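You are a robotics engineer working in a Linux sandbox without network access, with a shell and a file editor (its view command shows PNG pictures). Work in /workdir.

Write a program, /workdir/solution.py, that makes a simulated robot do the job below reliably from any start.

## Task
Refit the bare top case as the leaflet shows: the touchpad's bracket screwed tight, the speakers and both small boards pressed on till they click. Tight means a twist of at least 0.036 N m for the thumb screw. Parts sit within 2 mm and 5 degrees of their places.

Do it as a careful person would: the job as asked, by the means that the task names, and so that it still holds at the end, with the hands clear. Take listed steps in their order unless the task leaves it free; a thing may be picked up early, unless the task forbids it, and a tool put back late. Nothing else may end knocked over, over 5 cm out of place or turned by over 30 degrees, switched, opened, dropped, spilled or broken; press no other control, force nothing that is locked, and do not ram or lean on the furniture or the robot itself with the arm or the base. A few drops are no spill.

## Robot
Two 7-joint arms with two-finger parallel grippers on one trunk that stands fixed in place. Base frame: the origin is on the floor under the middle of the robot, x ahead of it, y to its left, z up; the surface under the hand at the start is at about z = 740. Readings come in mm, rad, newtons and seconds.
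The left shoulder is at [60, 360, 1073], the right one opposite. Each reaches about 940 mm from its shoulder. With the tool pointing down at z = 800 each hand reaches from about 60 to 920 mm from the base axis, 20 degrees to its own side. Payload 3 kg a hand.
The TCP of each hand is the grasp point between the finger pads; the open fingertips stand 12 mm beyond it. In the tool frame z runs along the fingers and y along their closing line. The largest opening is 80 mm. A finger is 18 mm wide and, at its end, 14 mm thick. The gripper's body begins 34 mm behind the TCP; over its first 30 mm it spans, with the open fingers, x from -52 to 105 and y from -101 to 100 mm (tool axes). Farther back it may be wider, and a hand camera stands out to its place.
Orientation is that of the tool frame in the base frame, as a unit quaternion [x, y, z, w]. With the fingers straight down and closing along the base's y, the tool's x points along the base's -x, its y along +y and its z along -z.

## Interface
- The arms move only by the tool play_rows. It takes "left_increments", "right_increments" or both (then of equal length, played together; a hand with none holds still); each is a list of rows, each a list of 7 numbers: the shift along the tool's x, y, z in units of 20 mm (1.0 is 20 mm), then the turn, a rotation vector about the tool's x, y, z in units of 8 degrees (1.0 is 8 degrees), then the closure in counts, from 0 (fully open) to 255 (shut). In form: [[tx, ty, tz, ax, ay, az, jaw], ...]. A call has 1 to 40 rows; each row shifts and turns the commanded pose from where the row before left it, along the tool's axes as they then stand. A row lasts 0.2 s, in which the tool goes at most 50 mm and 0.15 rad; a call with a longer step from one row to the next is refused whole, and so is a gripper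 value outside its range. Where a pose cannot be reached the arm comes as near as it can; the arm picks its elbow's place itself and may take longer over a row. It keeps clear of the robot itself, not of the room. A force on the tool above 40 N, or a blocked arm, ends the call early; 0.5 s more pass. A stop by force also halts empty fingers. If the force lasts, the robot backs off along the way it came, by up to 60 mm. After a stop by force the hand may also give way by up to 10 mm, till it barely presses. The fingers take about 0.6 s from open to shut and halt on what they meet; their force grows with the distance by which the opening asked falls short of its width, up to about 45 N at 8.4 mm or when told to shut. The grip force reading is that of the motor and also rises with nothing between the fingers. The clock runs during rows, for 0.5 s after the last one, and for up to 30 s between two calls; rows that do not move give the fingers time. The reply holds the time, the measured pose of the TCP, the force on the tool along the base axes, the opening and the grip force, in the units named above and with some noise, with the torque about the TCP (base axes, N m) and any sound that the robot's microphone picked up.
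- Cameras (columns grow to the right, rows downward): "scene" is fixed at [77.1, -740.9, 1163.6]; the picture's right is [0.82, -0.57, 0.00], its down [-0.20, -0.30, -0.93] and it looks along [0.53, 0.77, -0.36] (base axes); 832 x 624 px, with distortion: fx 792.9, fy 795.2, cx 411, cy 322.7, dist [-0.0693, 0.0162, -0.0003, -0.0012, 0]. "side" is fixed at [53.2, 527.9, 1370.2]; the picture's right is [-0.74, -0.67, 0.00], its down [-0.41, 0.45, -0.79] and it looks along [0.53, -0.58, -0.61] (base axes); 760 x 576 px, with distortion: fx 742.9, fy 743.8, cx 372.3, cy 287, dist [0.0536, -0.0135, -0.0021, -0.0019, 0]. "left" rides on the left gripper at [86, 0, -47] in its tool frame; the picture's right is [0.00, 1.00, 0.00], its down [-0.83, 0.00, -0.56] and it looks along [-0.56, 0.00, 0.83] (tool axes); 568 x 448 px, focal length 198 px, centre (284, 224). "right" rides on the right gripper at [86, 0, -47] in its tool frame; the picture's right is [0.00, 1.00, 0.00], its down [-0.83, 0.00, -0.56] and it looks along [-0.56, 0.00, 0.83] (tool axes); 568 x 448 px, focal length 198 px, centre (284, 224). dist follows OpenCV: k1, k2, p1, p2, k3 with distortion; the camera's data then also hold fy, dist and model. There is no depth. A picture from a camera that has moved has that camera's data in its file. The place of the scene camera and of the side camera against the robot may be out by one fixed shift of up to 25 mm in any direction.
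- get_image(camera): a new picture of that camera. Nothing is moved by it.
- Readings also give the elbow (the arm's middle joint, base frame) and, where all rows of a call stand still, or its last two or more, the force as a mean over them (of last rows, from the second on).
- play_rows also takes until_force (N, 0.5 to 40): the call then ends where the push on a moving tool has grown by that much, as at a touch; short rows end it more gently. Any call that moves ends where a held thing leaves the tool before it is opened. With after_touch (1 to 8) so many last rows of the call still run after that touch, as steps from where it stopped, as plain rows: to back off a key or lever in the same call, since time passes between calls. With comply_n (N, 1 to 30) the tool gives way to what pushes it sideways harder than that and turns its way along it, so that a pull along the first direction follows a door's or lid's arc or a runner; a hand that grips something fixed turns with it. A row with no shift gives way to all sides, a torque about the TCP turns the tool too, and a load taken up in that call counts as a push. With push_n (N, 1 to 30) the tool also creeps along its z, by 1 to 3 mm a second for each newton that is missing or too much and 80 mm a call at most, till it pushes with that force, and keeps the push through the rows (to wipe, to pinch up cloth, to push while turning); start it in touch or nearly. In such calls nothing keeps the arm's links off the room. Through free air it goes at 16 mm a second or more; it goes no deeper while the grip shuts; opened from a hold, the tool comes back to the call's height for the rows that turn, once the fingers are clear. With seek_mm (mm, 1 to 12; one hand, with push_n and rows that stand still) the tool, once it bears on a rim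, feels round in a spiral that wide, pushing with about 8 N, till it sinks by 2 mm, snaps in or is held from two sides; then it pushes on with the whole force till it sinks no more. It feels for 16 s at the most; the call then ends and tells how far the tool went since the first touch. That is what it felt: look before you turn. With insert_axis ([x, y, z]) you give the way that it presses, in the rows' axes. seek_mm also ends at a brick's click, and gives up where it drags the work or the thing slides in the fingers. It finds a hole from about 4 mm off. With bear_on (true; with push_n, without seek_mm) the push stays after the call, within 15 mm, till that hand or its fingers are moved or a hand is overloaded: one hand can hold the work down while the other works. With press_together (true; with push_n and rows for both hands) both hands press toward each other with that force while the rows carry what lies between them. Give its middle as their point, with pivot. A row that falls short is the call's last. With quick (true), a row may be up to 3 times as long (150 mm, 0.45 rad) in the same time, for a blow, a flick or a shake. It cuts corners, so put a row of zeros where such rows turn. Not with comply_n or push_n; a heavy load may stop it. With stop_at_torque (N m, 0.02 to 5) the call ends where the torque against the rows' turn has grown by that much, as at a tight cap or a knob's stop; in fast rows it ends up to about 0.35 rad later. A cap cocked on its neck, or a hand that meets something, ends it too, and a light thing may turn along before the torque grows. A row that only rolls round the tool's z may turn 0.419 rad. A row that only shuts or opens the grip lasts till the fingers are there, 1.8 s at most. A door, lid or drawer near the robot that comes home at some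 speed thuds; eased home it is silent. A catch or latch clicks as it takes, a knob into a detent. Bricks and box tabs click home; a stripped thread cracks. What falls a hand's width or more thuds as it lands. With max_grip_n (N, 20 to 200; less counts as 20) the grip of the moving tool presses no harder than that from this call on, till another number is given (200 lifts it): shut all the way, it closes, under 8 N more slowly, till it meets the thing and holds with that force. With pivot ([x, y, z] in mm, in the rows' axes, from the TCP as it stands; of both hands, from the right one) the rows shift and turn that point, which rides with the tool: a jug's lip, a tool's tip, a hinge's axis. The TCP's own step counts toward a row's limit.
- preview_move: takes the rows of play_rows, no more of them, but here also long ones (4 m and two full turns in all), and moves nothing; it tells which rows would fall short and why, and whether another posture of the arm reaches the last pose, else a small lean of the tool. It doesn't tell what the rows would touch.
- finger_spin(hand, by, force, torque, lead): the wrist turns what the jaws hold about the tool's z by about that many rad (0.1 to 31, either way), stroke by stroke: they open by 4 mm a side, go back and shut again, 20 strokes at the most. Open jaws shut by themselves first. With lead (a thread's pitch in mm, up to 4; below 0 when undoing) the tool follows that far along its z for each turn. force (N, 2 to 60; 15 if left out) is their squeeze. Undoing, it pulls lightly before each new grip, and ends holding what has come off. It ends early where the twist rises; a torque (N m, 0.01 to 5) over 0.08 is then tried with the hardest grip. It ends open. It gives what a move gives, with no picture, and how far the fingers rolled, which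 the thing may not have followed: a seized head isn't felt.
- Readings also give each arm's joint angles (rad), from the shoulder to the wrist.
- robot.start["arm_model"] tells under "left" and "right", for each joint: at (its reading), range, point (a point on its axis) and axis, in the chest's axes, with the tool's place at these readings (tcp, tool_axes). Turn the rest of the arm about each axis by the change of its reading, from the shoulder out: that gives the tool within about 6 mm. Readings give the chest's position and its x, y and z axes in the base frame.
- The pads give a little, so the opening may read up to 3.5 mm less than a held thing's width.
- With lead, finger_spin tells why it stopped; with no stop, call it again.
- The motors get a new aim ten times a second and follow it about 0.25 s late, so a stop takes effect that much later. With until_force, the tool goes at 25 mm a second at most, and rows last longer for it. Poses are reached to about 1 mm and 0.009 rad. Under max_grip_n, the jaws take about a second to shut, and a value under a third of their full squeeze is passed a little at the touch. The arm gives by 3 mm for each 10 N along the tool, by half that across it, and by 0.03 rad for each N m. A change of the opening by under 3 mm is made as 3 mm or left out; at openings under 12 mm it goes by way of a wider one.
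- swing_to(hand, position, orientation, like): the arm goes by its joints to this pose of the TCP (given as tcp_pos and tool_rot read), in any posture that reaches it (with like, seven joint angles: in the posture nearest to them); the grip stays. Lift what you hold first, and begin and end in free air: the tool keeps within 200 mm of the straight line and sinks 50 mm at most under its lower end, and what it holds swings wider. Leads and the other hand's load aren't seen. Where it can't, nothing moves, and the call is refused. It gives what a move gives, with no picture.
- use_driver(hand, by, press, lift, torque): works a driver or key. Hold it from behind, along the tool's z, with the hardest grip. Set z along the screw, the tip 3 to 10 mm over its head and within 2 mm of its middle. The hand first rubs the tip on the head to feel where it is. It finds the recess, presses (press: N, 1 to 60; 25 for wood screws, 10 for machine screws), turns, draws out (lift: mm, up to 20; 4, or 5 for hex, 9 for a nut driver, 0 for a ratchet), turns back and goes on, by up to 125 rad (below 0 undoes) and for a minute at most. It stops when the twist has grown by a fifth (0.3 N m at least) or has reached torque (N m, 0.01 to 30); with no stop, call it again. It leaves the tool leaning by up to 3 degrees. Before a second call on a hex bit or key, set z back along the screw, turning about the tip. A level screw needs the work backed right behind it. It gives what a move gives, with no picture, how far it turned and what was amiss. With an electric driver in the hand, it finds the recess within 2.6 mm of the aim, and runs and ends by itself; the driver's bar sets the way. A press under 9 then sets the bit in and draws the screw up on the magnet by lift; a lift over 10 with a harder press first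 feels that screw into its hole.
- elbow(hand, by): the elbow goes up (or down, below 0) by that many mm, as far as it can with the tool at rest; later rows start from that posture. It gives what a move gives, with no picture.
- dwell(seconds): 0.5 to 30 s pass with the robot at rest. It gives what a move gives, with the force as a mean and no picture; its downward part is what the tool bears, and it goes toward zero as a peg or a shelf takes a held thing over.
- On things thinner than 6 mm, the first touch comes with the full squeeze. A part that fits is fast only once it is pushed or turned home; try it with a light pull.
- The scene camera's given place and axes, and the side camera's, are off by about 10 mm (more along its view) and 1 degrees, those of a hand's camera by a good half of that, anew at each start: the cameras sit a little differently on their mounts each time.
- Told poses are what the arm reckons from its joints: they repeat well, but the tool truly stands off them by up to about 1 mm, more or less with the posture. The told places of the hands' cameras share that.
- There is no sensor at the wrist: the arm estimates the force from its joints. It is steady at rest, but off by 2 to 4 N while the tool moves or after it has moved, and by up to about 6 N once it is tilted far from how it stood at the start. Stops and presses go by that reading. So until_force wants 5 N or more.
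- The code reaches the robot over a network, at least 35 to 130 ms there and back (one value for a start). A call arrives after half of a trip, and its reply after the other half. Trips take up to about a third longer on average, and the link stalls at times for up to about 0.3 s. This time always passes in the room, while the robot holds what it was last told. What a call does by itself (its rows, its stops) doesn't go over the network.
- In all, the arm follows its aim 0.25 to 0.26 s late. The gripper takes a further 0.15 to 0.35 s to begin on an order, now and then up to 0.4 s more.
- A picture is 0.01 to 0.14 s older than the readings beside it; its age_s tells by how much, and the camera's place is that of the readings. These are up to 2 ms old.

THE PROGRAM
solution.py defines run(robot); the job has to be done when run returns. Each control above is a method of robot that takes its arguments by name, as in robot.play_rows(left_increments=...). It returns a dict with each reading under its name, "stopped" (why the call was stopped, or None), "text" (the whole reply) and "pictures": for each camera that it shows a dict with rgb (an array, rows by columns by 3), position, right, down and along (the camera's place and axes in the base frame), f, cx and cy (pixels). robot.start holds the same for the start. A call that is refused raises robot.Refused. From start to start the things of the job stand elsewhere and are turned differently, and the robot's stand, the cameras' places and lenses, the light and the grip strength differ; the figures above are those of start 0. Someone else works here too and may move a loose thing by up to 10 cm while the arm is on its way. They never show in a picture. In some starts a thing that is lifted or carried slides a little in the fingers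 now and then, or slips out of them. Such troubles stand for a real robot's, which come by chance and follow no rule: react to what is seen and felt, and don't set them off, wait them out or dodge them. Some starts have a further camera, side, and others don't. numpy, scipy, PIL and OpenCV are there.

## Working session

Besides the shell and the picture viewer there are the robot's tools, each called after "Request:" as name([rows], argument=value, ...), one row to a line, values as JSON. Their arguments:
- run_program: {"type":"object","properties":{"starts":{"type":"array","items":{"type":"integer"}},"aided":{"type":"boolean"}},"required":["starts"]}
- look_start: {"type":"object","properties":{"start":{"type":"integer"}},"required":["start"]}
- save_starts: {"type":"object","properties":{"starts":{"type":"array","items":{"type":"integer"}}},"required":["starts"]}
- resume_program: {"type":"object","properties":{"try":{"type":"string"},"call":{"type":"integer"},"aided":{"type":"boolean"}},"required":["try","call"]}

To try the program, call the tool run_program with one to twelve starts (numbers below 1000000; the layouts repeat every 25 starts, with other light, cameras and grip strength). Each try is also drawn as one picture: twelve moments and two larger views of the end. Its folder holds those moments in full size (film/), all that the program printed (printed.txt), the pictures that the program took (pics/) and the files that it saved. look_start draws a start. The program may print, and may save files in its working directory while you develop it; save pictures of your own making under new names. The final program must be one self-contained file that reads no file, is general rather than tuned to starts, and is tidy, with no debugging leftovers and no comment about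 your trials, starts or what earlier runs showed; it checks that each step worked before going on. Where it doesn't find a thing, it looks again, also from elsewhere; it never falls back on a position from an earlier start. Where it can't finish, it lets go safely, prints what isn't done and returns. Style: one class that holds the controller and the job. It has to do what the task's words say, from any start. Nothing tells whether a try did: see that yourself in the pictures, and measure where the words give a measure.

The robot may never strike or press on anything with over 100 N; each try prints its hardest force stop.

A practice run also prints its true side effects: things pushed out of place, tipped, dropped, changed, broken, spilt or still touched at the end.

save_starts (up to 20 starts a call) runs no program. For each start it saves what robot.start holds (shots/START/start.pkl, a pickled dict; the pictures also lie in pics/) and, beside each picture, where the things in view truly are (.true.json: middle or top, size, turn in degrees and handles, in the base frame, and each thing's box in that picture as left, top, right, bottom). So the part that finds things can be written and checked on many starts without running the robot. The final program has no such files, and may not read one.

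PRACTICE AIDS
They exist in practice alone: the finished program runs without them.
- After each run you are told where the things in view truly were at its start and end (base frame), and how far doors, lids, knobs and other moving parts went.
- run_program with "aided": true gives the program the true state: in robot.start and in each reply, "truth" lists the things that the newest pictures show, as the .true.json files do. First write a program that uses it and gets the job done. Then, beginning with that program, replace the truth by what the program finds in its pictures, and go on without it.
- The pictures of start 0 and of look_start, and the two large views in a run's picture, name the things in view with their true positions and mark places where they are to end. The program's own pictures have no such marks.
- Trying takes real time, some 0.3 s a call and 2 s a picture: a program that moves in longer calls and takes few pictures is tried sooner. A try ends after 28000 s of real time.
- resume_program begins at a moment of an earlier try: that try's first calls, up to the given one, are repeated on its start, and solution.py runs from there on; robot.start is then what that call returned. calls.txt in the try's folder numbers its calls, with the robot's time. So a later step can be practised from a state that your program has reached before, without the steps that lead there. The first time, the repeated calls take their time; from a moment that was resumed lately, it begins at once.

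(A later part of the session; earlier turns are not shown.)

```bash
cd /workdir; sed -n 258,400p src/f_class.py
```

```text
            if support > 0.5:
                self.case = level(*found[:2, 3], BENCH_HEIGHT - BENCH, heading(found))
                return
            for hand in SIDE if place else ():
                self.move(hand, pose(np.multiply(place, (1, SIDE[hand], 1)), pointing(0)))
        raise RuntimeError("the case is not in sight")

    def survey(self):
        """Look the job board over with both hands, each time from other places, and note what lies where."""
        ahead, inward, lower, swing = [(0, 0, 0, 0), (50, -50, 30, -30), (-70, 60, 40, 20)][self.surveys % 3]
        self.surveys += 1
        views = []
        for hand, side in SIDE.items():
            own, self.opening[hand] = [], WIDE
            for x, y, z, yaw, lean in LOOKOUTS:
                place = pose((x + ahead, side * (y - inward * (y > 100)), max(z - lower, 65)), pointing(side * (yaw + swing), lean))
                self.travel(hand, self.within_reach(hand, self.case @ place))
                own.append(self.look(hand))
            if hand not in self.mount:
                mount, case, support = calibrate(own, self.case)
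                if support < 0.6:
                    raise RuntimeError(f"the {hand} camera does not show the case clearly")
                self.mount[hand], self.case = mount, case
            views += [mounted(view, self.mount[hand]) for view in own]
        self.find_leaflet(views)
        self.things = [thing for thing in self.things if thing.done or thing.form is SCREW]
        area = np.repeat(self.case[:2, 3], 2) + (-250, 220, -430, 430)
        for kind in (BRACKET, TOUCHPAD, SPEAKER, SPEAKER, PORT_BOARD, BAR, POWER_BOARD):
            if sum(thing.kind is kind for thing in self.things) < 1 + (kind is SPEAKER):
                found, support = find_part(kind, views, area, self.case[2, 3], self.things)
                if support > 0.5:
                    self.add(kind, found)
        self.spots = self.screw_spots(views, area, 10)

    def find_leaflet(self, views):
        area = np.repeat(self.case[:2, 3], 2) + (145, 280, -200, 200)
        found, support = best_of(fit(LEAFLET, guess, views, (9, 9, 1, 0.1, 0.1, 3), (8, 6, 4, 2, 1.5))
                                 for guess in search(LEAFLET, (self.case[2, 3] + BENCH, 0), views, area, range(-20, 21), 3, 8))
        if support > 0.55:
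            self.leaflet = Record(pose=found, form=LEAFLET_ROOM)

    def screw_spots(self, views, area, count, searched=None):
        """Places in an area that may hold a screw and are not taken by a known thing, the likeliest first."""
        points = grid(area, 1.5)
        points = np.dstack([points, surface(self.floors(), points) + 6])
        darkness = dark_spots(views, points)
        known = [thing for thing in self.obstacles(searched)[1:] if not any(thing is floor for floor in self.floors())]
        spots = [(points[i, j], darkness[i, j]) for i, j in peaks(darkness, 5, 80)
                 if clearance(known, points[None, i, j] - (0, 0, 5)) > 2.5][:2 * count]
        rated = [(spot, dark + fit_screw(nearest_views(views, spot), spot, self.floors())[1]) for spot, dark in spots]
        return [spot for spot, _ in sorted(rated, key=lambda item: -item[1])[:count]]

    def find_screws(self):
        """Look closely at the likely spots until all screws are known."""
        while self.spots and sum(thing.form is SCREW for thing in self.things) < len(HOLES):
            spot = pose(self.spots.pop(0))
            if all(apart(spot, thing.pose) > 9 for thing in self.things):
                with suppress(RuntimeError):
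                    self.examine(self.add(THUMB_SCREW, spot))

    def add(self, kind, place):
        self.things.append(Record(kind=kind, form=kind.form, pose=place, hand=None, views=[], done=False, started=False))
        return self.things[-1]

    def loose(self, kind=None):
        return [thing for thing in self.things if not thing.done and (kind is None or thing.kind is kind)]

    def part_for(self, kind, seat):
        """A loose part of a kind; of two, the one that lies farther to the seat's side."""
        if not self.loose(kind):
            self.survey()
        if not self.loose(kind):
            raise RuntimeError("the part is not in sight")
        return max(self.loose(kind), key=lambda part: part.pose[1, 3] * seat[1, 3])

    def screw_for(self, hole):
        """The loose screw that is nearest to a hole."""
        self.find_screws()
        if not self.loose(THUMB_SCREW):
            self.survey()
            self.find_screws()
        if not self.loose(THUMB_SCREW):
            raise RuntimeError("no screw is in sight")
        return min(self.loose(THUMB_SCREW), key=lambda screw: apart(screw.pose, self.case @ hole))

    def examine(self, thing, hand=None):
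        """Measure a thing from close by. Follow it if it has been moved, and forget it if it is gone."""
        for _ in range(3):
            expected = thing.pose
            thing.hand, thing.views = self.close_views(hand, expected[:3, 3], 3 if thing.form is SCREW else 2)
            thing.pose, hand = self.recognise(thing), None
            if thing.pose is None:
                break
            if apart(thing.pose, expected) < 20:
                return
        self.things = [other for other in self.things if other is not thing]
        raise RuntimeError("it is not where it was seen")

    def recognise(self, thing):
        """The pose of a thing in its views, at or near where it was; None if they do not show it."""
        others, area = [other for other in self.things if other is not thing], around(thing.pose, 130)
        if thing.form is SCREW:
            found, score = fit_screw(thing.views, thing.pose[:3, 3], self.floors())
            if score < 0.7:
                spots = self.screw_spots(thing.views, area, 2, thing)
                found, score = best_of([(found, score)] + [fit_screw(thing.views, spot, self.floors()) for spot in spots])
            return found if score > 0.58 and all(apart(found, other.pose) > 7 for other in others) else None
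        found, support = fit_part(thing.kind, thing.pose, thing.views, others)
        if support < 0.7:
            found, support = best_of([(found, support), find_part(thing.kind, thing.views, area, self.case[2, 3], others)])
        return found if support > 0.55 else None

    def close_views(self, hand, point, count):
        """The hand that has looked at a point from several sides, and its views."""
        tools = [pose(point + (0, 0, height) - back * pointing(yaw)[:, 0], pointing(yaw))
                 for yaw, back, height in product(range(0, 360, 20), (45, 0, -45, -90, -130), (40, 65, 100))]
        rays = np.array([(tool @ CAMERA)[:3, 3] - point for tool in tools])
        distances = np.linalg.norm(rays, axis=1)
        costs = {each: self.effort(each, tools, (WIDE, WIDE), self.obstacles(), 20) + distances / 20 for each in SIDE}
        hand = hand or min(SIDE, key=lambda each: costs[each].min() + 0.5 * self.is_parked(each))
        costs, views, self.opening[hand] = costs[hand], [], WIDE
        if costs.min() == np.inf:
            raise RuntimeError("it lies out of reach")
        for _ in range(count):
            swings = np.array([self.yaw(hand, tool) for tool in tools]) - self.yaw(hand, self.aim[hand])
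            best = np.argmin(costs + np.abs(swings) / 80)
            self.travel(hand, tools[best])
            views.append(self.look(hand))
            angles = np.degrees(np.arccos(np.clip(rays @ rays[best] / distances / distances[best], -1, 1)))
            costs = costs + np.maximum(45 - angles, 0) / 5
        return hand, views

    def confirm(self, thing, view):
        """Refine a thing's pose with one more view, and make sure that it still lies there."""
        others = [other for other in self.things if other is not thing]
        spread = screw_spread(thing.pose) if thing.form is SCREW else (2, 2, 2, 2, 2, 2)
        found, _ = fit(thing.form, thing.pose, thing.views + [view], spread, (3, 2, 1.5, 1.5), others)
        if apart(found, thing.pose) > 3 or fit(thing.form, found, [view], [0.2] * 6, (1.5, 1.5), others)[1] < 0.3:
            raise RuntimeError("it has been moved")
        thing.pose = found

    def head_height(self, hand, hole):
        """How high a screw's head stands over the case's floor at a hole; infinite if none does."""
```

```bash
cd /workdir; cat src/a_geometry.py src/c_models.py src/e_grips.py
```

```text
"""Refit a laptop's top case with two arms, guided by the cameras on their hands."""
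import math
from contextlib import suppress
from functools import partial
from itertools import product
from types import SimpleNamespace as Record

import cv2
import numpy as np
from scipy import fft
from scipy.optimize import least_squares
from scipy.spatial.transform import Rotation


# ---------------------------------------------------------------- poses (mm, degrees)

def turn(*vector):
    """Rotation matrix of a rotation vector."""
    return cv2.Rodrigues(np.radians(np.array(vector, float)))[0]


def pose(position=(0, 0, 0), rotation=np.eye(3)):
    matrix = np.eye(4)
    matrix[:3, :3], matrix[:3, 3] = rotation, position
    return matrix


def level(x, y, z, yaw=0):
    return pose((x, y, z), turn(0, 0, yaw))


def tipped(angle):
    return pose(rotation=turn(0, angle, 0))


def nudge(six):
    """Pose of a shift and a rotation vector."""
    return pose(six[:3], turn(*six[3:6]))


def six_of(matrix):
    return np.r_[matrix[:3, 3], Rotation.from_matrix(matrix[:3, :3]).as_rotvec(degrees=True)]


def inverse(matrix):
    return pose(-matrix[:3, 3] @ matrix[:3, :3], matrix[:3, :3].T)


def moved(matrix, points):
    return np.asarray(points, float) @ matrix[:3, :3].T + matrix[:3, 3]


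def carried(matrices, points):
    """The same points at each of several poses."""
    matrices = np.asarray(matrices)
    return points @ matrices[:, :3, :3].transpose(0, 2, 1) + matrices[:, None, :3, 3]


def shifted(matrix, shift):
    return pose(shift) @ matrix


def raised(matrix, height):
    return shifted(matrix, (0, 0, height))


def heading(matrix):
    return math.degrees(math.atan2(matrix[1, 0] - matrix[0, 1], matrix[0, 0] + matrix[1, 1]))


def tilt(matrix):
    return math.degrees(math.acos(np.clip(matrix[2, 2], -1, 1)))


def wrapped(angle, period=360):
    return (angle + period / 2) % period - period / 2


def apart(a, b):
    """Distance of two poses as seen from above."""
    return math.hypot(*(a[:2, 3] - b[:2, 3]))


def around(matrix, radius):
    """The square area (x from, x to, y from, y to) about a pose."""
    x, y = matrix[:2, 3]
    return x - radius, x + radius, y - radius, y + radius


# ---------------------------------------------------------------- the case, the job board and the parts
# The case's frame lies in the middle of its floor, x toward the keyboard. A part's frame lies in the
# middle of its bottom, y along it; a screw's in the middle of its head, z away from the shank.

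BOTH = (-1, 1)
BENCH_HEIGHT = 740
BENCH, MAT = -12, -4
WINDOW_X = -50.15
HOLES = [(WINDOW_X + x, y) for y in (54.5, -54.5) for x in (18, -18)]
PINS = [(WINDOW_X, 54.5), (WINDOW_X, -54.5), (46, 78), (46, -78), (-31, 122), (-31, 88), (-31, -84), (-31, -126),
        (-68, 131.7), (-68, 78.3), (-68, -78.3), (-68, -131.7)]

CASE = shape(mark(outline(35.95, 0, 44.03, 131.05, 0.5, step=4), outline(16.48, -1.27, 17.85, 66.9, 0.9, step=3),
                  outline(66.67, 43.25, 6.5, 9.3, 0.9), outline(WINDOW_X, 0, 22.35, 41.4, 0, 1, 3),
                  outline(0, 0, 93.6, 143.6, 3.7, -1, 5), *[circle(*hole, 3.5, 2.7, -1, 16) for hole in HOLES],
                  *[circle(*hole, 1.25, 2.7, 0, 8) for hole in HOLES]))
GROUND = shape(solid(0, 0, 2000, 2000, -99, BENCH), solid(-37, 0, 167, 390, -99, MAT),
               solid(-83, 0, 10.6, 143.6, -99, 0), solid(32.9, 0, 60.7, 143.6, -99, 0.5),
               *[solid(0, side * 92.5, 93.6, 51.1, -99, 0) for side in BOTH])
FIXTURES = shape(*[solid(side * 91, 0, 3, 144, MAT, 3.7) for side in BOTH],
                 *[solid(0, side * 142.5, 94, 1.5, MAT, 3.7) for side in BOTH],
                 *[solid(i * 88, j * 140, 12, 14, MAT, 3) for i in BOTH for j in BOTH],
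                 *[solid(*pin, 1.5, 1.5, 0, 9, 1) for pin in PINS], *[solid(*hole, 3.5, 3.5, 0, 2.7, 1) for hole in HOLES],
                 solid(75, -248, 10, 65, MAT, 8), solid(50, 237, 13, 25, MAT, 4), solid(-45, 250, 17, 36, MAT, 4),
                 solid(-106.7, -225, 14, 9, MAT, 4), solid(-103.3, -325, 14, 9, MAT, 4), solid(120, 330, 14, 43, MAT, 42),
                 solid(0, 750, 400, 300, BENCH, 120), solid(0, -820, 400, 300, BENCH, 60))
LEAFLET = shape(mark(line((0, -210, 0), (0, 210, 0), step=6),
                     *[line((0, side * 210, 0), (135, side * 210, 265), step=6) for side in BOTH]))
LEAFLET_ROOM, UNSEEN_LEAFLET_ROOM = (
    shape(*[solid(90 + z / 2, 0, 100, half, z, z + 20) for z in range(0, 280, 20)]) for half in (222, 400))

SCREW = shape(drum(0, 0, 4.8, -3.3, 3.3, 28), drum(0, 0, 1.15, -7.7, -3.3, 4), flanks=True)
SCREW_HEAD = shape(drum(0, 0, 4.8, -3.3, 3.3, 28), flanks=True)
THUMB_SCREW = Record(form=SCREW, depth=2)
UPRIGHT, LEANING, LYING, UPSIDE_DOWN = 0, 46, 90, 180
SCREW_HEIGHT = {UPRIGHT: 7.7, LEANING: 5.9, LYING: 4.9, UPSIDE_DOWN: 3.4}
SCREW_STARTED, SCREW_TIGHT = 10.5, 7.5

# Of each part: the height of its main edges; where along it, from which sides, how wide and how far
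# above its bottom the fingers take it; and how far it sinks onto its place from the first possible touch.
TOUCHPAD = Record(
    form=shape(plate(0, 0, 26, 46, 4.2, 5.2, 3), plate(0, 0, 18.05, 36.05, 5.2, 6.3, 3),
               block(0, 18, 6.9, 6.9, 6.3, 15), solid(0, 0, 22, 41, 0, 4)),
    plane=5.5, grips=[18], yaws=(0, 90, 180, 270), width=14, tip=8.5, depth=4.5, symmetric=False, clicks=False)
BRACKET = Record(
    form=shape(plate(0, 0, 27, 60.9, 0, 1.1, 4), *[flange(side * 26.3, 30, 1.1, 6.8) for side in BOTH],
               mark(outline(0, 18, 9.9, 9.9, 1.1), outline(0, -18.1, 2.1, 18.1, 1.1, step=3),
                    *[circle(x, y, 1.9 if x else 1.6, 1.1) for x in (-18, 0, 18) for y in (-54.45, 54.45)])),
    plane=1, grips=[0, -15, 15], yaws=(90, 270), width=54, tip=2.2, depth=8.5, symmetric=False, clicks=False)
SPEAKER = Record(
    form=shape(block(0, 0, 8.15, 21.55, 0, 9.15), *[solid(0, side * 26.8, 5.4, 5.4, 0, 2.6, 1) for side in BOTH],
               mark(stadium(6, 7.15, 9.15), stadium(3.3, 7.15, 9.15),
                    *[circle(0, side * 26.8, radius, 2.65) for side in BOTH for radius in (1.9, 5.4)])),
    plane=9, grips=[0], yaws=(90, 270), width=16.5, tip=4.4, depth=8, symmetric=True, clicks=True)
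POWER_BOARD = Record(
    form=shape(plate(0, 0, 9.05, 22, 0.8, 1.2), block(0, 4.45, 6, 6.5, 1.2, 8.8), plate(0, -7.8, 2.7, 2.7, 2.6, 4.2),
               mark(*[circle(0, side * 17.05, 1.9, 1.2) for side in BOTH])),
    plane=2, grips=[4.45], yaws=(90, 270), width=12, tip=3.2, depth=6.5, symmetric=False, clicks=True)
PORT_BOARD = Record(
    form=shape(plate(0, 0, 12, 26, 0.8, 1.2), block(0, -6.7, 6.35, 7.6, 1.2, 8.2), block(0, 10.95, 7, 3, 1.2, 5),
               mark(*[circle(0, side * 21, 1.9, 1.2) for side in BOTH])),
    plane=2, grips=[-6.7], yaws=(90, 270), width=13, tip=3.2, depth=6.5, symmetric=False, clicks=True)
BAR = Record(
    form=shape(plate(0, 0, 7.85, 84.8, 0, 1.3, 4), *[flange(side * 7.4, 59.8, 1.3, 7.4) for side in BOTH],
               mark(*[circle(0, side * 77.9, 2.1, 1.3, count=16) for side in BOTH])),
    plane=1, grips=[0, -25, 25, -45, 45], yaws=(90, 270), width=16, tip=2.4, depth=8, symmetric=True, clicks=False)

STEPS_BEFORE_SCREWS = [("touchpad", TOUCHPAD, (WINDOW_X, 0, -3.8)), ("bracket", BRACKET, (WINDOW_X, 0, 2.7))]
STEPS_AFTER_SCREWS = [("left speaker", SPEAKER, (-68, 105, 0.2)), ("right speaker", SPEAKER, (-68, -105, 0.2)),
                      ("power button board", POWER_BOARD, (-31.1, 105, 2)), ("port board", PORT_BOARD, (-31.1, -105, 2)),
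                      ("support bar", BAR, (45.95, 0, 1))]


# ---------------------------------------------------------------- the hands

SIDE = {"left": 1, "right": -1}
OTHER = {"left": "right", "right": "left"}
DOWN = np.diag([-1.0, 1, -1])
FINGERTIP = 12.3
LEANS = (0, -8, -15, -20, 10, 20, 25, 30, 38)
CAMERA = pose((86, 0, -47), np.array([[0, -0.8269, -0.5623], [1, 0, 0], [0, -0.5623, 0.8269]]))


def pointing(yaw, lean=0):
    """The tool's rotation: straight down, leant about the closing line, and turned about the vertical."""
    return turn(0, 0, yaw) @ turn(0, lean, 0) @ DOWN


def hand_points(closed, opened):
    """Points on the hand, in the tool's frame, while the jaws move between two openings."""
    inner, outer = closed / 2, opened / 2 + 14
    pad = np.linspace(inner, outer, math.ceil((outer - inner) / 3) + 1)
    finger = np.vstack([cloud(np.linspace(-9, 9, 7), pad, [FINGERTIP]), cloud((-9, 0, 9), (inner, outer), (7, 0)),
                        cloud((-11, 11), [outer + 5], [-8]), cloud((-12, 12), [outer + 16], [-20])])
    body = cloud((-35, 0, 35), np.linspace(-101, 101, 11), (-36, -95))
    camera = np.vstack([cloud([101], (-16, 16), [-36]), cloud([114], (-16, 16), [-62])])
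    return np.vstack([finger, finger * (1, -1, 1), body, camera, circle(0, 0, 90, -115, count=12)[:, :3],
                      circle(0, 0, 100, -200, count=12)[:, :3]])


def hand_outlines(opening):
    """Corners of convex pieces that hide the room from the hand's camera."""
    pieces = [cloud((-33, 33), (-102, 102), (-33, -50))]
    for half, profile in ((10, [(-0.7, 13), (15, 13), (-0.7, -10), (19, -10)]), (12, [(16, -2), (4, -8), (20, -36), (43, -33)])):
        pieces += [[(x, side * (opening / 2 + y), z) for x in (-half, half) for y, z in profile] for side in BOTH]
    return pieces


def pads(opening):
    """The edges of the finger pads that the hand's camera sees well."""
    edges = []
    for side in BOTH:
        a, b, c = side * (opening / 2 + np.array([0, 9, 14]))
        edges += [line((9.1, a, 9.7), (9.1, c, 9.7), step=0.5), line((9.1, b, -5), (9.1, b, 9.7), step=0.7),
                  line((9.1, c, -3), (9.1, c, 9.7), step=0.7), line((-9.4, a, -5), (-9.4, b, -5), step=0.5)]
    return shape(mark(*edges))


# ---------------------------------------------------------------- grips
# A grip is the tool's pose in a thing's frame, once that frame is spun about its z as symmetry allows.

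def grip(tool, width, opening, spin=0, cost=0.0, entry=0):
    """entry is how far back along its x the tool comes down before it slides to the grip."""
    return Record(tool=tool, width=width, opening=opening, spin=level(0, 0, 0, spin), cost=cost, entry=entry)


def part_grips(kind):
    grips = []
    for spin, along, yaw, lean in product((0, 180) if kind.symmetric else [0], kind.grips, kind.yaws, LEANS):
        rotation = pointing(yaw, lean)
        middle = rotation @ (-np.clip(lean / 4, -4, 6), 0, FINGERTIP)
        corner = rotation @ (-9 * np.sign(lean), 0, FINGERTIP)
        tool = pose((-middle[0], along - middle[1], kind.tip - corner[2]), rotation)
        grips.append(grip(tool, kind.width, kind.width + 8, spin, abs(along - kind.grips[0]) / 20))
    return grips


def screw_tool(angle, yaw, lean, aside, reach):
    """The tool at a tipped screw: its head lies aside along the tool's x, and the fingertips reach past it."""
    rotation = turn(0, -angle, 0) @ pointing(yaw, lean)
    return pose(-rotation @ (aside, 0, FINGERTIP - reach), rotation)


def driving_grips():
    return [grip(screw_tool(UPRIGHT, 0, 0, 0, 1.7), 9.6, 14, spin) for spin in range(0, 360, 15)]


def head_grips(angle, squarely=False):
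    """Grips on a screw's head; squarely is across the plane in which it is tipped."""
    turns = [(0, yaw) if angle % 180 else (yaw, 0) for yaw in range(0, 360, 180 if squarely else 15)]
    grips, most = [], 3.5 if angle % 180 else 2
    for (spin, yaw), lean, aside in product(turns, LEANS, (0, -3, 3, -5, 5)):
        corner = (9 + aside * np.sign(lean)) * math.sin(math.radians(abs(lean)))
        reach = min(most, (SCREW_HEIGHT[angle] - 1.3 - corner) / math.cos(math.radians(lean)))
        if reach > most - 1.1:
            cost = abs(aside) / 3 + 2 * abs(math.sin(math.radians(2 * yaw))) + most - reach
            grips.append(grip(screw_tool(angle, yaw, lean, aside, reach), 10, 16, spin, cost))
    return grips


def shank_grips(angle):
    if angle == LYING:
        return [grip(screw_tool(LYING, 0, 0, -12.3, 3.6), 2.3, 8, entry=1.8)]
    return [grip(screw_tool(UPSIDE_DOWN, 180, 0, 0, -3.8), 2.3, 12, spin) for spin in range(0, 360, 15)]


def pushers():
    """Poses of the shut fingers that push a screw's head at the origin along x."""
    tools = []
    for (yaw, lean), aside, height in product([(90, 0), (270, 0), *product((0, 180), LEANS)], range(-10, 11, 5), (-3, -1, 1, 2.5)):
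        rotation = pointing(yaw, lean)
        edge = max(cloud((-9, 9), (-14, 14), [FINGERTIP]) @ rotation.T, key=lambda corner: corner[0])
        overhang = max(0, rotation[0, 2] / rotation[2, 2] * (5 - height))
        tools.append(pose((-8.5 - overhang - edge[0], aside, height - edge[2]), rotation))
    return np.array(tools)
```

```bash
cd /workdir; cat src/b_shapes.py; cat dev/harness.py dev/rep.py dev/t19.py build.sh
```

```text
# ---------------------------------------------------------------- shapes
# A shape is a list of solids and of points on its edges. A solid is (x, y, half length, half
# width, bottom, top, round); an edge point is (place, direction, side it is seen from).

def line(a, b, seen_from=(0, 0, 0), step=2.0):
    a, b = np.array(a, float), np.array(b, float)
    length = np.linalg.norm(b - a)
    count = max(2, round(length / step))
    along = np.arange(1, count + 1)[:, None] / (count + 1)
    return np.hstack([a + along * (b - a), np.tile(np.r_[(b - a) / length, seen_from], (count, 1))])


def outline(x, y, a, b, z, side=0, step=2.0):
    """A rectangle; side 1 keeps the edges that face the eye, side -1 the others."""
    corners = np.array([(x - a, y - b, z), (x + a, y - b, z), (x + a, y + b, z), (x - a, y + b, z)])
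    outward = side * np.array([(0, -1, 0), (1, 0, 0), (0, 1, 0), (-1, 0, 0)])
    return np.vstack([line(corners[i], corners[(i + 1) % 4], outward[i], step) for i in range(4)])


def circle(x, y, radius, z, side=0, count=None):
    angle = np.linspace(0, 2 * np.pi, count or max(10, round(4 * radius)), endpoint=False)
    cos, sin, zero = np.cos(angle), np.sin(angle), 0 * angle
    return np.c_[x + radius * cos, y + radius * sin, z + zero, -sin, cos, zero, side * cos, side * sin, zero]


def mark(*edges):
    return [], np.vstack(edges)


def plate(x, y, a, b, bottom, top, step=2.0):
    """A box so thin that the two edges of a side merge in a picture."""
    edges = [outline(x, y, a, b, top, -1, step), outline(x, y, a, b, (bottom + top) / 2, 1, step)]
    return [(x, y, a, b, bottom, top, 0)], np.vstack(edges)


def block(x, y, a, b, bottom, top, step=2.0):
    edges = [outline(x, y, a, b, top, 0, step), outline(x, y, a, b, bottom, 1, step)]
    edges += [line((x + i * a, y + j * b, bottom), (x + i * a, y + j * b, top)) for i in (-1, 1) for j in (-1, 1)]
    return [(x, y, a, b, bottom, top, 0)], np.vstack(edges)


def flange(x, half, bottom, top):
    edges = [line((x, -half, top), (x, half, top), step=4)]
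    edges += [line((x, y, bottom), (x, y, top)) for y in (-half, half)]
    return [(x, 0, 0.5, half, bottom, top, 0)], np.vstack(edges)


def drum(x, y, radius, bottom, top, count=None):
    edges = [circle(x, y, radius, top, 0, count), circle(x, y, radius, bottom, 0, count)]
    return [(x, y, radius, radius, bottom, top, 1)], np.vstack(edges)


def solid(x, y, a, b, bottom, top, is_round=0):
    return [(x, y, a, b, bottom, top, is_round)], np.zeros((0, 9))


def stadium(radius, straight, z):
    ends = circle(0, 0, radius, z, count=18)
    ends[:, 1] += straight * np.sign(ends[:, 1])
    return np.vstack([ends] + [line((x, -straight, z), (x, straight, z)) for x in (-radius, radius)])


def shape(*pieces, flanks=False):
    return Record(solids=np.array([s for piece in pieces for s in piece[0]], float).reshape(-1, 7),
                  edges=np.vstack([piece[1] for piece in pieces]), flanks=flanks)


def hidden(solids, eye, points):
    """Which points lie behind or inside one of the solids, as seen from the eye."""
    ray = (points - eye)[:, None, :]
    ray = np.where(np.abs(ray) < 1e-6, 1e-6, ray)
    middle = np.c_[solids[:, :2], solids[:, 4:6].mean(1)] - eye
    half = np.c_[solids[:, 2:4], (solids[:, 5] - solids[:, 4]) / 2] - 0.08
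    enter = (middle / ray - half / np.abs(ray)).max(2)
    leave = (middle / ray + half / np.abs(ray)).min(2)
    square = (ray[..., :2] ** 2).sum(2)
    nearest = (ray[..., :2] * middle[:, :2]).sum(2) / square
    chord = np.sqrt(np.maximum(nearest ** 2 - ((middle[:, :2] ** 2).sum(1) - half[:, 0] ** 2) / square, 0))
    is_round = solids[:, 6] > 0
    enter = np.where(is_round, np.maximum(enter, nearest - chord), enter)
    leave = np.where(is_round, np.minimum(leave, nearest + chord), leave)
    return ((enter < leave) & (enter < 1) & (leave > 0)).any(1)


def contour(form, eye):
    """Places and directions of the edge points that an eye sees, in the shape's frame."""
    edges = [form.edges]
    for x, y, radius, _, bottom, top, is_round in form.solids if form.flanks else ():
        distance = math.hypot(eye[0] - x, eye[1] - y)
        if is_round and distance > 2 * radius:
            for sign in (-1, 1):
                angle = math.atan2(eye[1] - y, eye[0] - x) + sign * math.acos(radius / distance)
                at = (x + radius * math.cos(angle), y + radius * math.sin(angle))
                edges.append(line((*at, bottom), (*at, top), step=1))
    edges = np.vstack(edges)
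    edges = edges[((eye - edges[:, :3]) * edges[:, 6:]).sum(1) >= 0]
    if len(form.solids):
        edges = edges[~hidden(form.solids, eye, edges[:, :3])]
    return edges[:, :3], edges[:, 3:6]


def clearance(things, points):
    """The least gap between things and each set of points; a gap upward counts double."""
    least = np.full(points.shape[:-2], 40.0)
    for thing in things:
        local = np.moveaxis(moved(inverse(thing.pose), points), -1, 0)
        low, high = local.reshape(3, -1).min(1), local.reshape(3, -1).max(1)
        for x, y, a, b, bottom, top, is_round in thing.form.solids:
            if max(x - a - high[0], low[0] - x - a, y - b - high[1], low[1] - y - b, 2 * (low[2] - top)) < 40:
                dx, dy = np.abs(local[0] - x), np.abs(local[1] - y)
                beside = np.hypot(dx, dy) - a if is_round else np.maximum(dx - a, dy - b)
                above = np.maximum(2 * (local[2] - top), bottom - 6 - local[2])
                least = np.minimum(least, np.maximum(beside, above).min(-1))
    return least


def surface(things, points):
    """The height of the things' tops at points (x, y)."""
    heights = np.zeros(points.shape[:-1])
    for thing in things:
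        local = (points - thing.pose[:2, 3]) @ thing.pose[:2, :2]
        for x, y, a, b, _, top, _ in thing.form.solids:
            inside = (np.abs(local - (x, y)) < (a, b)).all(-1)
            heights = np.maximum(heights, inside * (thing.pose[2, 3] + top))
    return heights


def cloud(xs, ys, zs):
    return np.stack(np.meshgrid(xs, ys, zs), -1).reshape(-1, 3).astype(float)


def underside(form):
    """Points that cover the bottoms of a shape's solids."""
    return np.vstack([cloud(np.linspace(x - a, x + a, 2 + int(a / 4)), np.linspace(y - b, y + b, 2 + int(b / 4)), [z])
                      for x, y, a, b, z, _, _ in form.solids])




# ================================================================ development harness
import pickle as _pk, time as _time, traceback as _tb, inspect as _insp
np.set_printoptions(suppress=True, linewidth=200, precision=2)
_LOG = open(globals().get('_LOGNAME', 'log.txt'), 'w', buffering=1)
_KN = {id(TOUCHPAD): 'touchpad', id(BRACKET): 'bracket', id(SPEAKER): 'speaker', id(POWER_BOARD): 'power', id(PORT_BOARD): 'port', id(BAR): 'bar', id(THUMB_SCREW): 'screw'}
_FN = {id(k.form): _KN[id(k)] for k in (TOUCHPAD, BRACKET, SPEAKER, POWER_BOARD, PORT_BOARD, BAR, THUMB_SCREW)}
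_FN.update({id(CASE): 'CASE', id(SCREW_HEAD): 'HEAD', id(LEAFLET): 'LEAFLET'})
_S = Record(depth=0, job=None, quiet=0)
def _log(*a): print('%6.1f' % (_S.job.reading['t'] if _S.job else 0), ' ' * _S.depth + ' '.join(map(str, a)), file=_LOG)
def _fmt(x):
    if isinstance(x, np.ndarray) and x.shape == (4, 4):
        c = _S.job.case if _S.job and _S.job.case is not None and x[2, 3] > 500 and x is not _S.job.case else np.eye(4)
        T = inverse(c) @ x
        if tilt(T) > 100 and x[2, 3] > 759: T = pose(T[:3, 3], T[:3, :3] @ DOWN)
        return '<%.1f %.1f %.1f y%.1f t%.1f>' % (*T[:3, 3], heading(T), tilt(T))
    if isinstance(x, np.ndarray): return str(x) if x.size < 8 else 'arr'
    if isinstance(x, float): return '%.2f' % x
    if isinstance(x, Record):
        if hasattr(x, 'kind'): return _KN[id(x.kind)] + (_fmt(x.pose) if x.pose is not None else '?')
        if id(x) in _KN: return _KN[id(x)]
        if id(x) in _FN: return _FN[id(x)]
        if hasattr(x, 'grip'): return 'plan(%s c%.1f w%s %s)' % (x.hand, x.cost, x.grip.width, _fmt(x.target))
        return '.'
    if isinstance(x, (list, tuple)): return '[%s]' % (' '.join(map(_fmt, x)) if len(x) < 4 else len(x))
    return 'f' if callable(x) else str(x)
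def _wrap(name, f, method=True, quiet=False, enter=True):
    def g(*a, **k):
        if _S.quiet: return f(*a, **k)
        head = name + ' ' + ' '.join(_fmt(x) for x in a[method:])
        if enter: _log(head)
        _S.depth += 1; _S.quiet += quiet; t0 = _time.process_time()
        try: r = f(*a, **k)
        except Exception as e:
            _S.depth -= 1; _S.quiet -= quiet; _log(name, '!!', repr(e)); raise
        _S.depth -= 1; _S.quiet -= quiet; dt = _time.process_time() - t0
        if r is not None or not enter: _log(name if enter else head, '->', _fmt(r), '(%.0fs)' % dt if quiet and dt > 2 else '')
        return r
    return g
for _n in 'persist install press_home fasten run_down tighten make_room set_aside hand_over sweep find_case survey find_leaflet examine recognise confirm head_height refit_case refit_grip pick come_down lift line_up set_down put_down release settle push'.split():
    if hasattr(Refit, _n): setattr(Refit, _n, _wrap(_n, getattr(Refit, _n)))
for _n in 'plan screw_spots sits height_over'.split():
    if hasattr(Refit, _n): setattr(Refit, _n, _wrap(_n, getattr(Refit, _n), quiet=True, enter=False))
for _n in 'fit fit_part find_part fit_screw calibrate'.split():
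    globals()[_n] = _wrap(_n, globals()[_n], False, True, False)

class _Proxy:
    def __init__(self, robot):
        self.r, self.start, self.Refused, self.n = robot, robot.start, robot.Refused, 0
        self.f = open('rec.pkl', 'wb') if not hasattr(robot, 'replay') else None
        self.save('start', {}, robot.start)
    def save(self, name, k, r):
        if self.f:
            r = dict(r)
            if 'pictures' in r: r['pictures'] = {c: {**p, 'rgb': None} for c, p in r['pictures'].items()}
            _pk.dump((name, k, r), self.f); self.f.flush()
    def __getattr__(self, name):
        def call(**k):
            self.n += 1
            try: r = getattr(self.r, name)(**k)
            except self.Refused as e:
                self.save(name, k, {'refused': str(e)}); _log('#%d' % self.n, name, 'REFUSED', e); raise
            self.save(name, k, r)
            if name == 'get_image': _log('#%d' % self.n, 'image', k['camera'])
            else:
                h = k.get('hand') or ('left' if 'left_increments' in k else 'right')
                T = pose(r[h + '_tcp_pos'], Rotation.from_quat(r[h + '_tool_rot']).as_matrix()); c = _S.job.case
                T = pose((T if c is None else inverse(c) @ T)[:3, 3], T[:3, :3] @ DOWN)
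                extra = [l for l in r['text'].split('\n') if l.startswith(('heard', 'stopped', 'note')) or name != 'play_rows' and ':' in l and not l.startswith(('left', 'right', 't:', 'chest'))]
                extra = ' | '.join(extra).replace("the force on the tool changed by as much as was asked; the commanded pose now lies on the row's line, as far along as the tool got", 'FORCE')
                _log('#%d' % self.n, h[0], len(k.get(h + '_increments', [])) or name, '<%.1f %.1f %.1f y%.1f t%.1f>' % (*T[:3, 3], heading(T), tilt(T)), 'w', r[h + '_grip_width'], 'F', r[h + '_ft_force'],
                     ' '.join('%s=%s' % (a, b) for a, b in k.items() if not a.endswith(('increments', 'axis', 'hand'))), extra[:400])
            return r
        return call

def run(robot):
    _S.job = Refit(_Proxy(robot))
    try: _S.job.run()
    except Exception:
        _log(_tb.format_exc()); print(_tb.format_exc()[-700:])
    print('t', _S.job.reading['t'], 'clicks', _S.job.clicks, 'cpu', round(_time.process_time()))
"""replay a recorded run; hook(n, job) is called before call n"""
from lib import *
import re
def record(run):
    out=[]
    if not os.path.exists(f'/workdir/runs/{run}/rec.pkl'): return out
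    f=open(f'/workdir/runs/{run}/rec.pkl','rb')
    while True:
        try: out.append(pickle.load(f))
        except Exception: break
    return out
def toldof(r,h): return pose(r[h+'_tcp_pos'],Rotation.from_quat(r[h+'_tool_rot']).as_matrix())
class Run:
    def __init__(s,run):
        s.R=record(run); s.name=run; s.start=int(run.split('start')[1]); s.mount={}; s.case=None; s.dir=d=f'/workdir/runs/{run}/'
        pngs=sorted([f for f in os.listdir(d+'pics') if f.endswith('.png') and not f.startswith('000_')],key=lambda f:int(f.split('_')[0])); s.im={}; w={'l':80,'r':80}
        s.lines=open(d+'log.txt').read().split('\n')
        for l in s.lines:
            if m:=re.search(r'#(\d+) ([lr]) .* w ([\d.]+) F',l): w[m[2]]=float(m[3])
            if m:=re.search(r'#(\d+) image (\w+)',l): f=pngs[len(s.im)]; assert m[2] in f; s.im[int(m[1])]=(m[2],d+'pics/'+f,w[m[2][0]])
        fn=d+'cal.pkl'
        if os.path.exists(fn): s.mount,s.case=pickle.load(open(fn,'rb'))
        else:
            mount={}; C=[]
            for h in SIDE:
                m,c,sup=calibrate([s.view(i) for i in s.im if i>2 and s.im[i][0]==h][:5],casec(s.start)); mount[h]=m; C.append(c)
            s.mount,s.case=mount,dict(zip(SIDE,C)); pickle.dump((s.mount,s.case),open(fn,'wb'))
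    def picture(s,n):
        h,f,w=s.im[n]; p=dict(s.R[n][2]['pictures'][h]) if s.R else json.load(open(f[:-3]+'json')); p['rgb']=cv2.imread(f)[...,::-1].copy(); return p
    def view(s,n):
        h,f,w=s.im[n]; p=s.picture(n); Rm=np.c_[p['right'],p['down'],p['along']]; tcp=np.array(p['position'])-Rm@CAMERA[:3,:3].T@CAMERA[:3,3]
        if s.R:
            k=n
            while h+'_tcp_pos' not in s.R[k][2]: k-=1
            tcp=np.array(s.R[k][2][h+'_tcp_pos'])
        v=view_of(p,tcp,w,s.mount.get(h,np.eye(4))); v.hand=h; v.name=f'{s.name[:3]}/{s.start}#{n}'; v.rgb=p['rgb']; v.tool=v.told@inverse(CAMERA); return v
    def truth(s,n,name='thumb screw'):
        t=s.R and s.R[n][2].get('truth') or []; t=t['things'] if isinstance(t,dict) else t
        return [x for x in t if x['name']==name]
def crop(v,P,r=16,s=300,txt=''):
    q=moved(inverse(v.camera),P); u=project(v,q); k=r*v.focal/q[2]
    M=np.array([[-s/(2*k),0,s/2+u[0]*s/(2*k)],[0,-s/(2*k),s/2+u[1]*s/(2*k)]])
    im=cv2.warpAffine(v.rgb[...,::-1].copy(),M,(s,s),flags=cv2.INTER_CUBIC); im=(255*(im/255.)**0.7).astype(np.uint8); cv2.putText(im,txt or v.name,(3,14),0,0.5,(0,0,255),1); v.M=M; return im
def draw(im,v,form,T,col=(0,255,255)):
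    P,u,n=visible(v,form,inverse(v.camera)@T)
    for q in u@v.M[:,:2].T+v.M[:,2]: cv2.circle(im,(int(round(q[0])),int(round(q[1]))),1,col,-1)
    return im
from rep import *
R=Run('014_start13'); C=R.case['right']; ims=[]
for ns,P in (((118,120,122,124),(-145.2,-65,3)),((179,181,183,185),(-174.4,32.1,2)),((249,251,253,255),(-174.4,32.1,2))):
    for n in ns:
        v=R.view(n); ims.append(crop(v,moved(C,P),14,330))
    print(ns,[(t['centre'],t['tilt'],t.get('foot_top_z')) for t in R.truth(ns[0]) if np.linalg.norm(np.array(t['centre'])-moved(C,P))<9])
for n in (136,267,269,320):
    v=R.view(n); T=v.tool@inverse(driving_grips()[0].tool); ims.append(draw(crop(v,T[:3,3],14,330),v,SCREW,T))
tile(ims,W=1320)
#!/bin/bash
cd /workdir; cat src/[a-f]_*.py > solution.py
[ "$1" = dev ] && cat dev/harness.py >> solution.py
python -c "import ast;ast.parse(open('solution.py').read())" && wc -l solution.py
```

```bash
cd /workdir; cat src/d_vision.py
```

```text
# ---------------------------------------------------------------- vision
# A view holds a picture, its lens, the camera's pose and the pixels that the hand leaves free.

def view_of(picture, position, opening, mount):
    """The view of a hand camera's picture, taken with the TCP at a position."""
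    left, _, right = np.linalg.svd(np.c_[picture["right"], picture["down"], picture["along"]])
    rotation = left @ right
    view = Record(image=np.asarray(picture["rgb"], np.float32), focal=picture["f"], opening=opening,
                  centre=np.array([picture["cx"], picture["cy"]]) - 0.5,
                  told=pose(position + rotation @ CAMERA[:3, :3].T @ CAMERA[:3, 3], rotation))
    return mounted(view, mount)


def mounted(view, mount):
    """Give a view the pose of a camera that is off its drawn place by mount."""
    free = np.ones(view.image.shape[:2], np.uint8)
    for corners in hand_outlines(view.opening):
        pixels = project(view, moved(inverse(CAMERA @ mount), corners))
        cv2.fillConvexPoly(free, cv2.convexHull(pixels.round().astype(np.int32)), 0)
    view.camera, view.free = view.told @ mount, free > 0
    return view


def project(view, points):
    """Pixels of points given in the camera's frame."""
    return view.centre + view.focal * points[..., :2] / np.maximum(points[..., 2:], 1)


def sample(image, pixels):
    flat = pixels.astype(np.float32).reshape(pixels.shape[0], -1, 2)
    values = cv2.remap(image, flat, None, cv2.INTER_LINEAR, borderMode=cv2.BORDER_REPLICATE)
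    return values.reshape(pixels.shape[:-1] + image.shape[2:])


def in_sight(view, pixels):
    """Which pixels lie in the picture and show nothing of the hand."""
    inside = ((pixels > 5) & (pixels < np.array(view.free.shape[::-1]) - 6)).all(-1)
    index = np.where(inside[..., None], pixels, 0).round().astype(int)
    return inside & view.free[index[..., 1], index[..., 0]]


def visible(view, form, to_camera, blockers=()):
    """Edge points of a shape that a view shows: places, pixels and normals in the picture."""
    points, directions = contour(form, inverse(to_camera)[:3, 3])
    seen = moved(to_camera, points)
    pixels = project(view, seen)
    along = project(view, moved(to_camera, points + 0.1 * directions)) - pixels
    length = np.linalg.norm(along, axis=1)
    keep = in_sight(view, pixels) & (seen[:, 2] > 25) & (length > 0.02 * view.focal / np.abs(seen[:, 2]))
    for thing in blockers:
        to_thing = inverse(thing.pose) @ view.camera
        keep[keep] = ~hidden(thing.form.solids, to_thing[:3, 3], moved(to_thing, seen[keep]))
    along = along[keep] / length[keep, None]
    return points[keep], pixels[keep], along[:, ::-1] * (1, -1)


def trace(view, pixels, normals, reach):
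    """The most likely edge along each normal: its offset in pixels and its contrast."""
    step = max(0.25, reach / 10)
    steps = np.arange(-reach - 4 * step, reach + 4.01 * step, step)
    across = pixels[:, None] + steps[:, None] * normals[:, None]
    along = (normals[:, ::-1] * (1, -1))[:, None]
    profile = sum(sample(view.image, across + k * along) for k in (-0.8, 0, 0.8)) / 3
    slope = np.linalg.norm(profile[:, 4:] - profile[:, :-4], axis=2) / math.sqrt(3)
    slope = cv2.GaussianBlur(slope, (5, 1), 1.2)
    middle, steps = slope[:, 2:-2], steps[4:-4]
    peak = (middle >= slope[:, 1:-3]) & (middle >= slope[:, 3:-1])
    merit = peak * middle ** (0.5 if reach <= 2 else 1) * np.exp(-0.7 * (steps / reach) ** 2)
    best, row = merit.argmax(1), np.arange(len(slope))
    before, at, after = slope[row, best], slope[row, best + 2], slope[row, best + 4]
    refinement = np.clip((before - after) / np.minimum(before - 2 * at + after, -1e-3), -1, 1)
    return steps[best] + step * refinement, at * (merit[row, best] > 0)


def adjust(sightings, to_cameras, start, spread, reaches, blockers=()):
    """Fit parameters so that the edges of shapes meet those in the views.

    sightings are pairs of a shape and a view; to_cameras turns the parameters into the pose of each
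    shape in its camera, and spread is how far each parameter may be from zero. Gives the parameters
    and the share of the edges that the pictures bear out.
    """
    values, support, count = np.array(start, float), 0.0, 0
    for reach in reaches:
        matches, trusts, support, count = [], [], 0.0, 0
        for index, ((form, view), to_camera) in enumerate(zip(sightings, to_cameras(values))):
            points, pixels, normals = visible(view, form, to_camera, blockers)
            if len(points):
                offset, contrast = trace(view, pixels, normals, reach)
                matches.append((index, view, points, normals, (pixels * normals).sum(1) + offset))
                trusts.append(np.clip((contrast - 2) / 5, 0, 1))
                support += (trusts[-1] * np.exp(-(offset / 0.9) ** 2)).sum()
                count += len(points)
        if count < 12:
            return values, 0.0

        def errors(trial):
            poses = to_cameras(trial)
            return np.concatenate([(project(view, moved(poses[i], points)) * normals).sum(1) - found
                                   for i, view, points, normals, found in matches])

        trust, error = np.concatenate(trusts) / max(1, reach / 2) ** 2, errors(values)
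        slopes = np.stack([(errors(values + step) - error) / 0.01 for step in 0.01 * np.eye(len(values))], 1)
        change, stiffness = np.zeros(len(values)), 1 / np.square(spread)
        for width in (reach / 2, reach / 3, reach / 4, reach / 4):
            weight = trust / (1 + ((error + slopes @ change) / width) ** 2)
            change = -np.linalg.solve(slopes.T @ (slopes * weight[:, None]) + np.diag(stiffness),
                                      slopes.T @ (weight * error) + stiffness * values)
        values += change
    return values, support / count


def fit(form, guess, views, spread, reaches=(5, 3, 2, 1.5, 1.5), blockers=()):
    """The pose near a guess at which a shape fits the views, and how well it does."""
    cameras = [inverse(view.camera) @ guess for view in views]

    def to_cameras(values):
        change = nudge(values)
        return [camera @ change for camera in cameras]

    values, support = adjust([(form, view) for view in views], to_cameras, np.zeros(6), spread, reaches, blockers)
    return guess @ nudge(values), support


def grid(area, step):
    """Points (x, y) that cover an area (x from, x to, y from, y to)."""
    xs, ys = np.arange(area[0], area[1], step), np.arange(area[2], area[3], step)
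    return np.stack(np.meshgrid(xs, ys, indexing="ij"), -1).astype(float)


def plan_view(view, points, height):
    """A view laid out on a grid at some height: colours, and where the view shows them."""
    seen = moved(inverse(view.camera), np.dstack([points, np.broadcast_to(height, points.shape[:2])]))
    pixels = project(view, seen)
    return sample(view.image, pixels), in_sight(view, pixels) & (seen[..., 2] > 25)


def edge_field(views, points, height):
    """Edges of the views' plan as complex numbers whose angle is twice the edge's direction."""
    total, weights = 0, 1e-3
    for view in views:
        colours, shown = plan_view(view, points, height)
        dx, dy = (cv2.Sobel(colours, -1, *order, scale=1 / 8) for order in ((0, 1), (1, 0)))
        doubled = ((dx + 1j * dy) ** 2).mean(2)
        offset = np.linalg.norm(points - view.camera[:2, 3], axis=2)
        above = view.camera[2, 3] - height
        weight = shown * (100 * above / (offset ** 2 + above ** 2)) ** 2
        total = total + weight * doubled / (np.abs(doubled) + 30)
        weights = weights + weight
    return total / weights


def search(form, heights, views, area, yaws, step, count):
    """The best level poses of a shape in an area; heights are (of its frame, of its main edges)."""
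    base, plane = heights
    points, directions = contour(form, np.array([0, 0, 1e4]))
    keep = (np.abs(points[:, 2] - plane) < 3.1) & (np.abs(directions[:, 2]) < 0.5)
    places = (points[keep, 0] + 1j * points[keep, 1]) / step
    doubled = -(directions[keep, 0] + 1j * directions[keep, 1]) ** 2
    margin = math.ceil(np.abs(places).max()) + 2
    points = grid(np.array(area) + margin * step * np.array([-1, 1, -1, 1]), step)
    size = [fft.next_fast_len(n) for n in points.shape[:2]]
    blur = np.exp(-12 * (fft.fftfreq(size[0])[:, None] ** 2 + fft.fftfreq(size[1]) ** 2))
    spectrum = (fft.fft2(edge_field(views, points, base + plane), size) * blur).astype(np.complex64)
    points = points[margin:-margin, margin:-margin]
    best, best_yaw = np.zeros(points.shape[:2], np.float32), np.zeros(points.shape[:2])
    groups = [group for group in (doubled.real > 0, doubled.real <= 0) if group.any()]
    for yaw in yaws:
        spin, score = np.exp(1j * math.radians(yaw)), 1
        for group in groups:
            template, turned = np.zeros(size, np.complex64), places[group] * spin
            np.add.at(template, (turned.real.round().astype(int), turned.imag.round().astype(int)), doubled[group] * spin ** 2)
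            match = fft.ifft2(spectrum * fft.fft2(template).conj()).real[margin:, margin:] / group.sum()
            score = score * np.maximum(match[:best.shape[0], :best.shape[1]], 0) ** (0.25 + group.mean() / 2)
        best_yaw[score > best] = yaw
        best = np.maximum(best, score)
    return [level(*points[i, j], base, best_yaw[i, j]) for i, j in peaks(best, round(6 / step), count)]


def peaks(score, radius, count):
    """Indices of the highest local maxima of a map."""
    score = score.astype(np.float32)
    tops = np.argwhere((score >= cv2.dilate(score, np.ones((2 * radius + 1,) * 2))) & (score > 0))
    return tops[np.argsort(-score[tops[:, 0], tops[:, 1]])[:count]]


def calibrate(views, case):
    """Find a camera's mount from its views of the case, taken from far to near with open jaws."""
    values, spread = np.zeros(12), np.array([8, 8, 8, 1, 1, 1, 20, 20, 1.5, 0.05, 0.05, 2])
    seen = []

    def to_cameras(trial):
        cases = [inverse(view.told @ nudge(trial[:6])) @ case @ nudge(trial[6:]) for view in views]
        return cases + [inverse(CAMERA @ nudge(trial[:6]))] * len(views)

    def misfit(trial):
        gaps = [six_of(inverse(found) @ expected) * (1, 1, 1, 2, 2, 2) * support ** 2
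                for (found, support), expected in zip(seen, to_cameras(trial))]
        return np.concatenate(gaps + [trial / spread])

    for view in views:
        mounted(view, nudge(values[:6]))
        guesses = [case @ nudge(values[6:])]
        for lift in (0,) if seen else (-8, 0, 8):
            yaws = heading(guesses[0]) + np.arange(-2, 3)
            guesses += search(CASE, (guesses[0][2, 3] + lift, 0.5), [view], around(guesses[0], 30), yaws, 2, 1)
        found, support = best_of(fit(CASE, guess, [view], (5, 5, 5, 1, 1, 1), (5, 4, 3, 2, 1.5)) for guess in guesses)
        seen.append((inverse(view.camera) @ found, support))
        values = least_squares(misfit, values, loss="soft_l1").x
    sightings = [(CASE, mounted(view, nudge(values[:6]))) for view in views]
    values, _ = adjust(sightings, to_cameras, values, spread, (3, 2))
    sightings += [(pads(view.opening), Record(**{**vars(view), "free": np.ones_like(view.free)})) for view in views]
    values, support = adjust(sightings, to_cameras, values, spread, (4, 3, 2, 1.5, 1.5))
    return nudge(values[:6]), case @ nudge(values[6:]), support


def best_of(fits):
    return max(fits, key=lambda found: found[1], default=(None, 0))


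def nearest_views(views, position, count=3):
    """The views that show a point best."""
    def distance(view):
        seen = moved(inverse(view.camera), position)
        return np.linalg.norm(seen) + 1000 * (seen[2] < 25 or not in_sight(view, project(view, seen)))
    return sorted(views, key=distance)[:count]


def fit_part(kind, guess, views, blockers=()):
    """Fit a part either way round; it may lie aslant."""
    views = nearest_views(views, guess[:3, 3])
    fits = [fit(kind.form, guess @ level(0, 0, 0, yaw), views, (3, 3, 3, 4, 4, 4), (6, 4, 3, 2, 1.5, 1.5), blockers)
            for yaw in ((0,) if kind.symmetric else (0, 180))]
    return best_of(fits)


def find_part(kind, views, area, floor, others):
    """The pose and support of what looks most like a part in an area and is none of some other things."""
    yaws = np.arange(0, 180 if kind.symmetric else 360, 230 / kind.form.edges[:, 1].max())
    fits = []
    for lift in (-3, 0.5, 4, 8):
        guesses = search(kind.form, (floor + lift, kind.plane), views, area, yaws, 1.5, 40)
        guesses = [guess for guess in guesses if all(apart(guess, other.pose) > 16 for other in others if other.form is not SCREW)]
        fits += [fit_part(kind, guess, views) for guess in guesses[:8]]
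    return best_of(fits)


def dark_spots(views, points):
    """How much each point looks like the middle of a dark thing of a screw head's size."""
    total, weights = 0, 0.2
    for view in views:
        light = np.log(cv2.GaussianBlur(view.image.max(2), (0, 0), 0.7) + 12)
        seen = moved(inverse(view.camera), points).astype(np.float32)
        distance = np.linalg.norm(seen, axis=-1, keepdims=True)
        across = np.cross(seen, np.float32([0, 1, 0]))
        across /= np.linalg.norm(across, axis=-1, keepdims=True)
        upward = np.cross(seen / distance, across)
        core, ring = (np.stack([project(view, seen + radius * (math.cos(angle) * across + math.sin(angle) * upward))
                                for angle in np.arange(count) * 2 * np.pi / count], -2) for radius, count in ((2.5, 5), (9, 10)))
        darkness = np.sort(sample(light, ring))[..., 1:4].mean(-1) - sample(light, core).mean(-1)
        weight = in_sight(view, core).all(-1) * (seen[..., 2] > 25) * np.minimum(220 / distance[..., 0], 1.3) ** 2
        total, weights = total + weight * np.clip(darkness, -0.2, 0.8), weights + weight
    return total / weights


def edge_picture(view):
    """A view's edges as vectors of up to unit length whose angle is twice that of the edge's normal."""
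    dx, dy = (cv2.Sobel(view.image, -1, *order, scale=1 / 8) for order in ((1, 0), (0, 1)))
    doubled = ((dx + 1j * dy) ** 2).mean(2)
    doubled /= np.abs(doubled) + 12 * np.sqrt(np.abs(doubled)) + 1e-6
    return np.dstack([doubled.real, doubled.imag]).astype(np.float32)


def fit_screw(views, position, floors):
    """The pose of a screw that rests on one of the floors near a position, and how well it fits."""
    shifts, edges = cloud(np.arange(-6, 6.1, 0.6), np.arange(-6, 6.1, 0.6), (-0.4, 0.4)), list(map(edge_picture, views))

    def best_shift(guess):
        total, count = np.zeros(len(shifts)), 1
        for view, edge in zip(views, edges):
            to_camera = inverse(view.camera)
            _, pixels, normals = visible(view, SCREW, to_camera @ guess)
            if len(pixels):
                slide = project(view, moved(to_camera, guess[:3, 3] + shifts)) - project(view, moved(to_camera, guess[:3, 3]))
                doubled = np.c_[normals[:, 0] ** 2 - normals[:, 1] ** 2, 2 * normals.prod(1)]
                total, count = total + (sample(edge, pixels + slide[:, None]) * doubled).sum((1, 2)), count + len(pixels)
        return shifted(guess, shifts[total.argmax()]), total.max() / count

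    fits = []
    for ground in np.unique(surface(floors, position[:2] + shifts[:, :2]).round()):
        for angle, height in SCREW_HEIGHT.items():
            guess, score = best_of(best_shift(level(*position[:2], ground + height, yaw) @ tipped(angle))
                                   for yaw in (range(0, 360, 12) if angle % 180 else [0]))
            found, support = fit(SCREW, guess, views, screw_spread(guess), [1.5] * 3)
            rests = abs(surface(floors, found[:2, 3]) - ground) < 1.5
            fits.append((found, score + support / 2 - 0.15 * (not rests)))
    return best_of(fits)


def screw_spread(screw):
    """How far a screw may be off its pose: it turns only about the vertical."""
    return np.r_[1, 1, 1, 0.1 + 3 * np.abs(screw[2, :3]) * (1, 1, 0)]


def posture(screw):
    return min(SCREW_HEIGHT, key=lambda angle: abs(angle - tilt(screw)))
```

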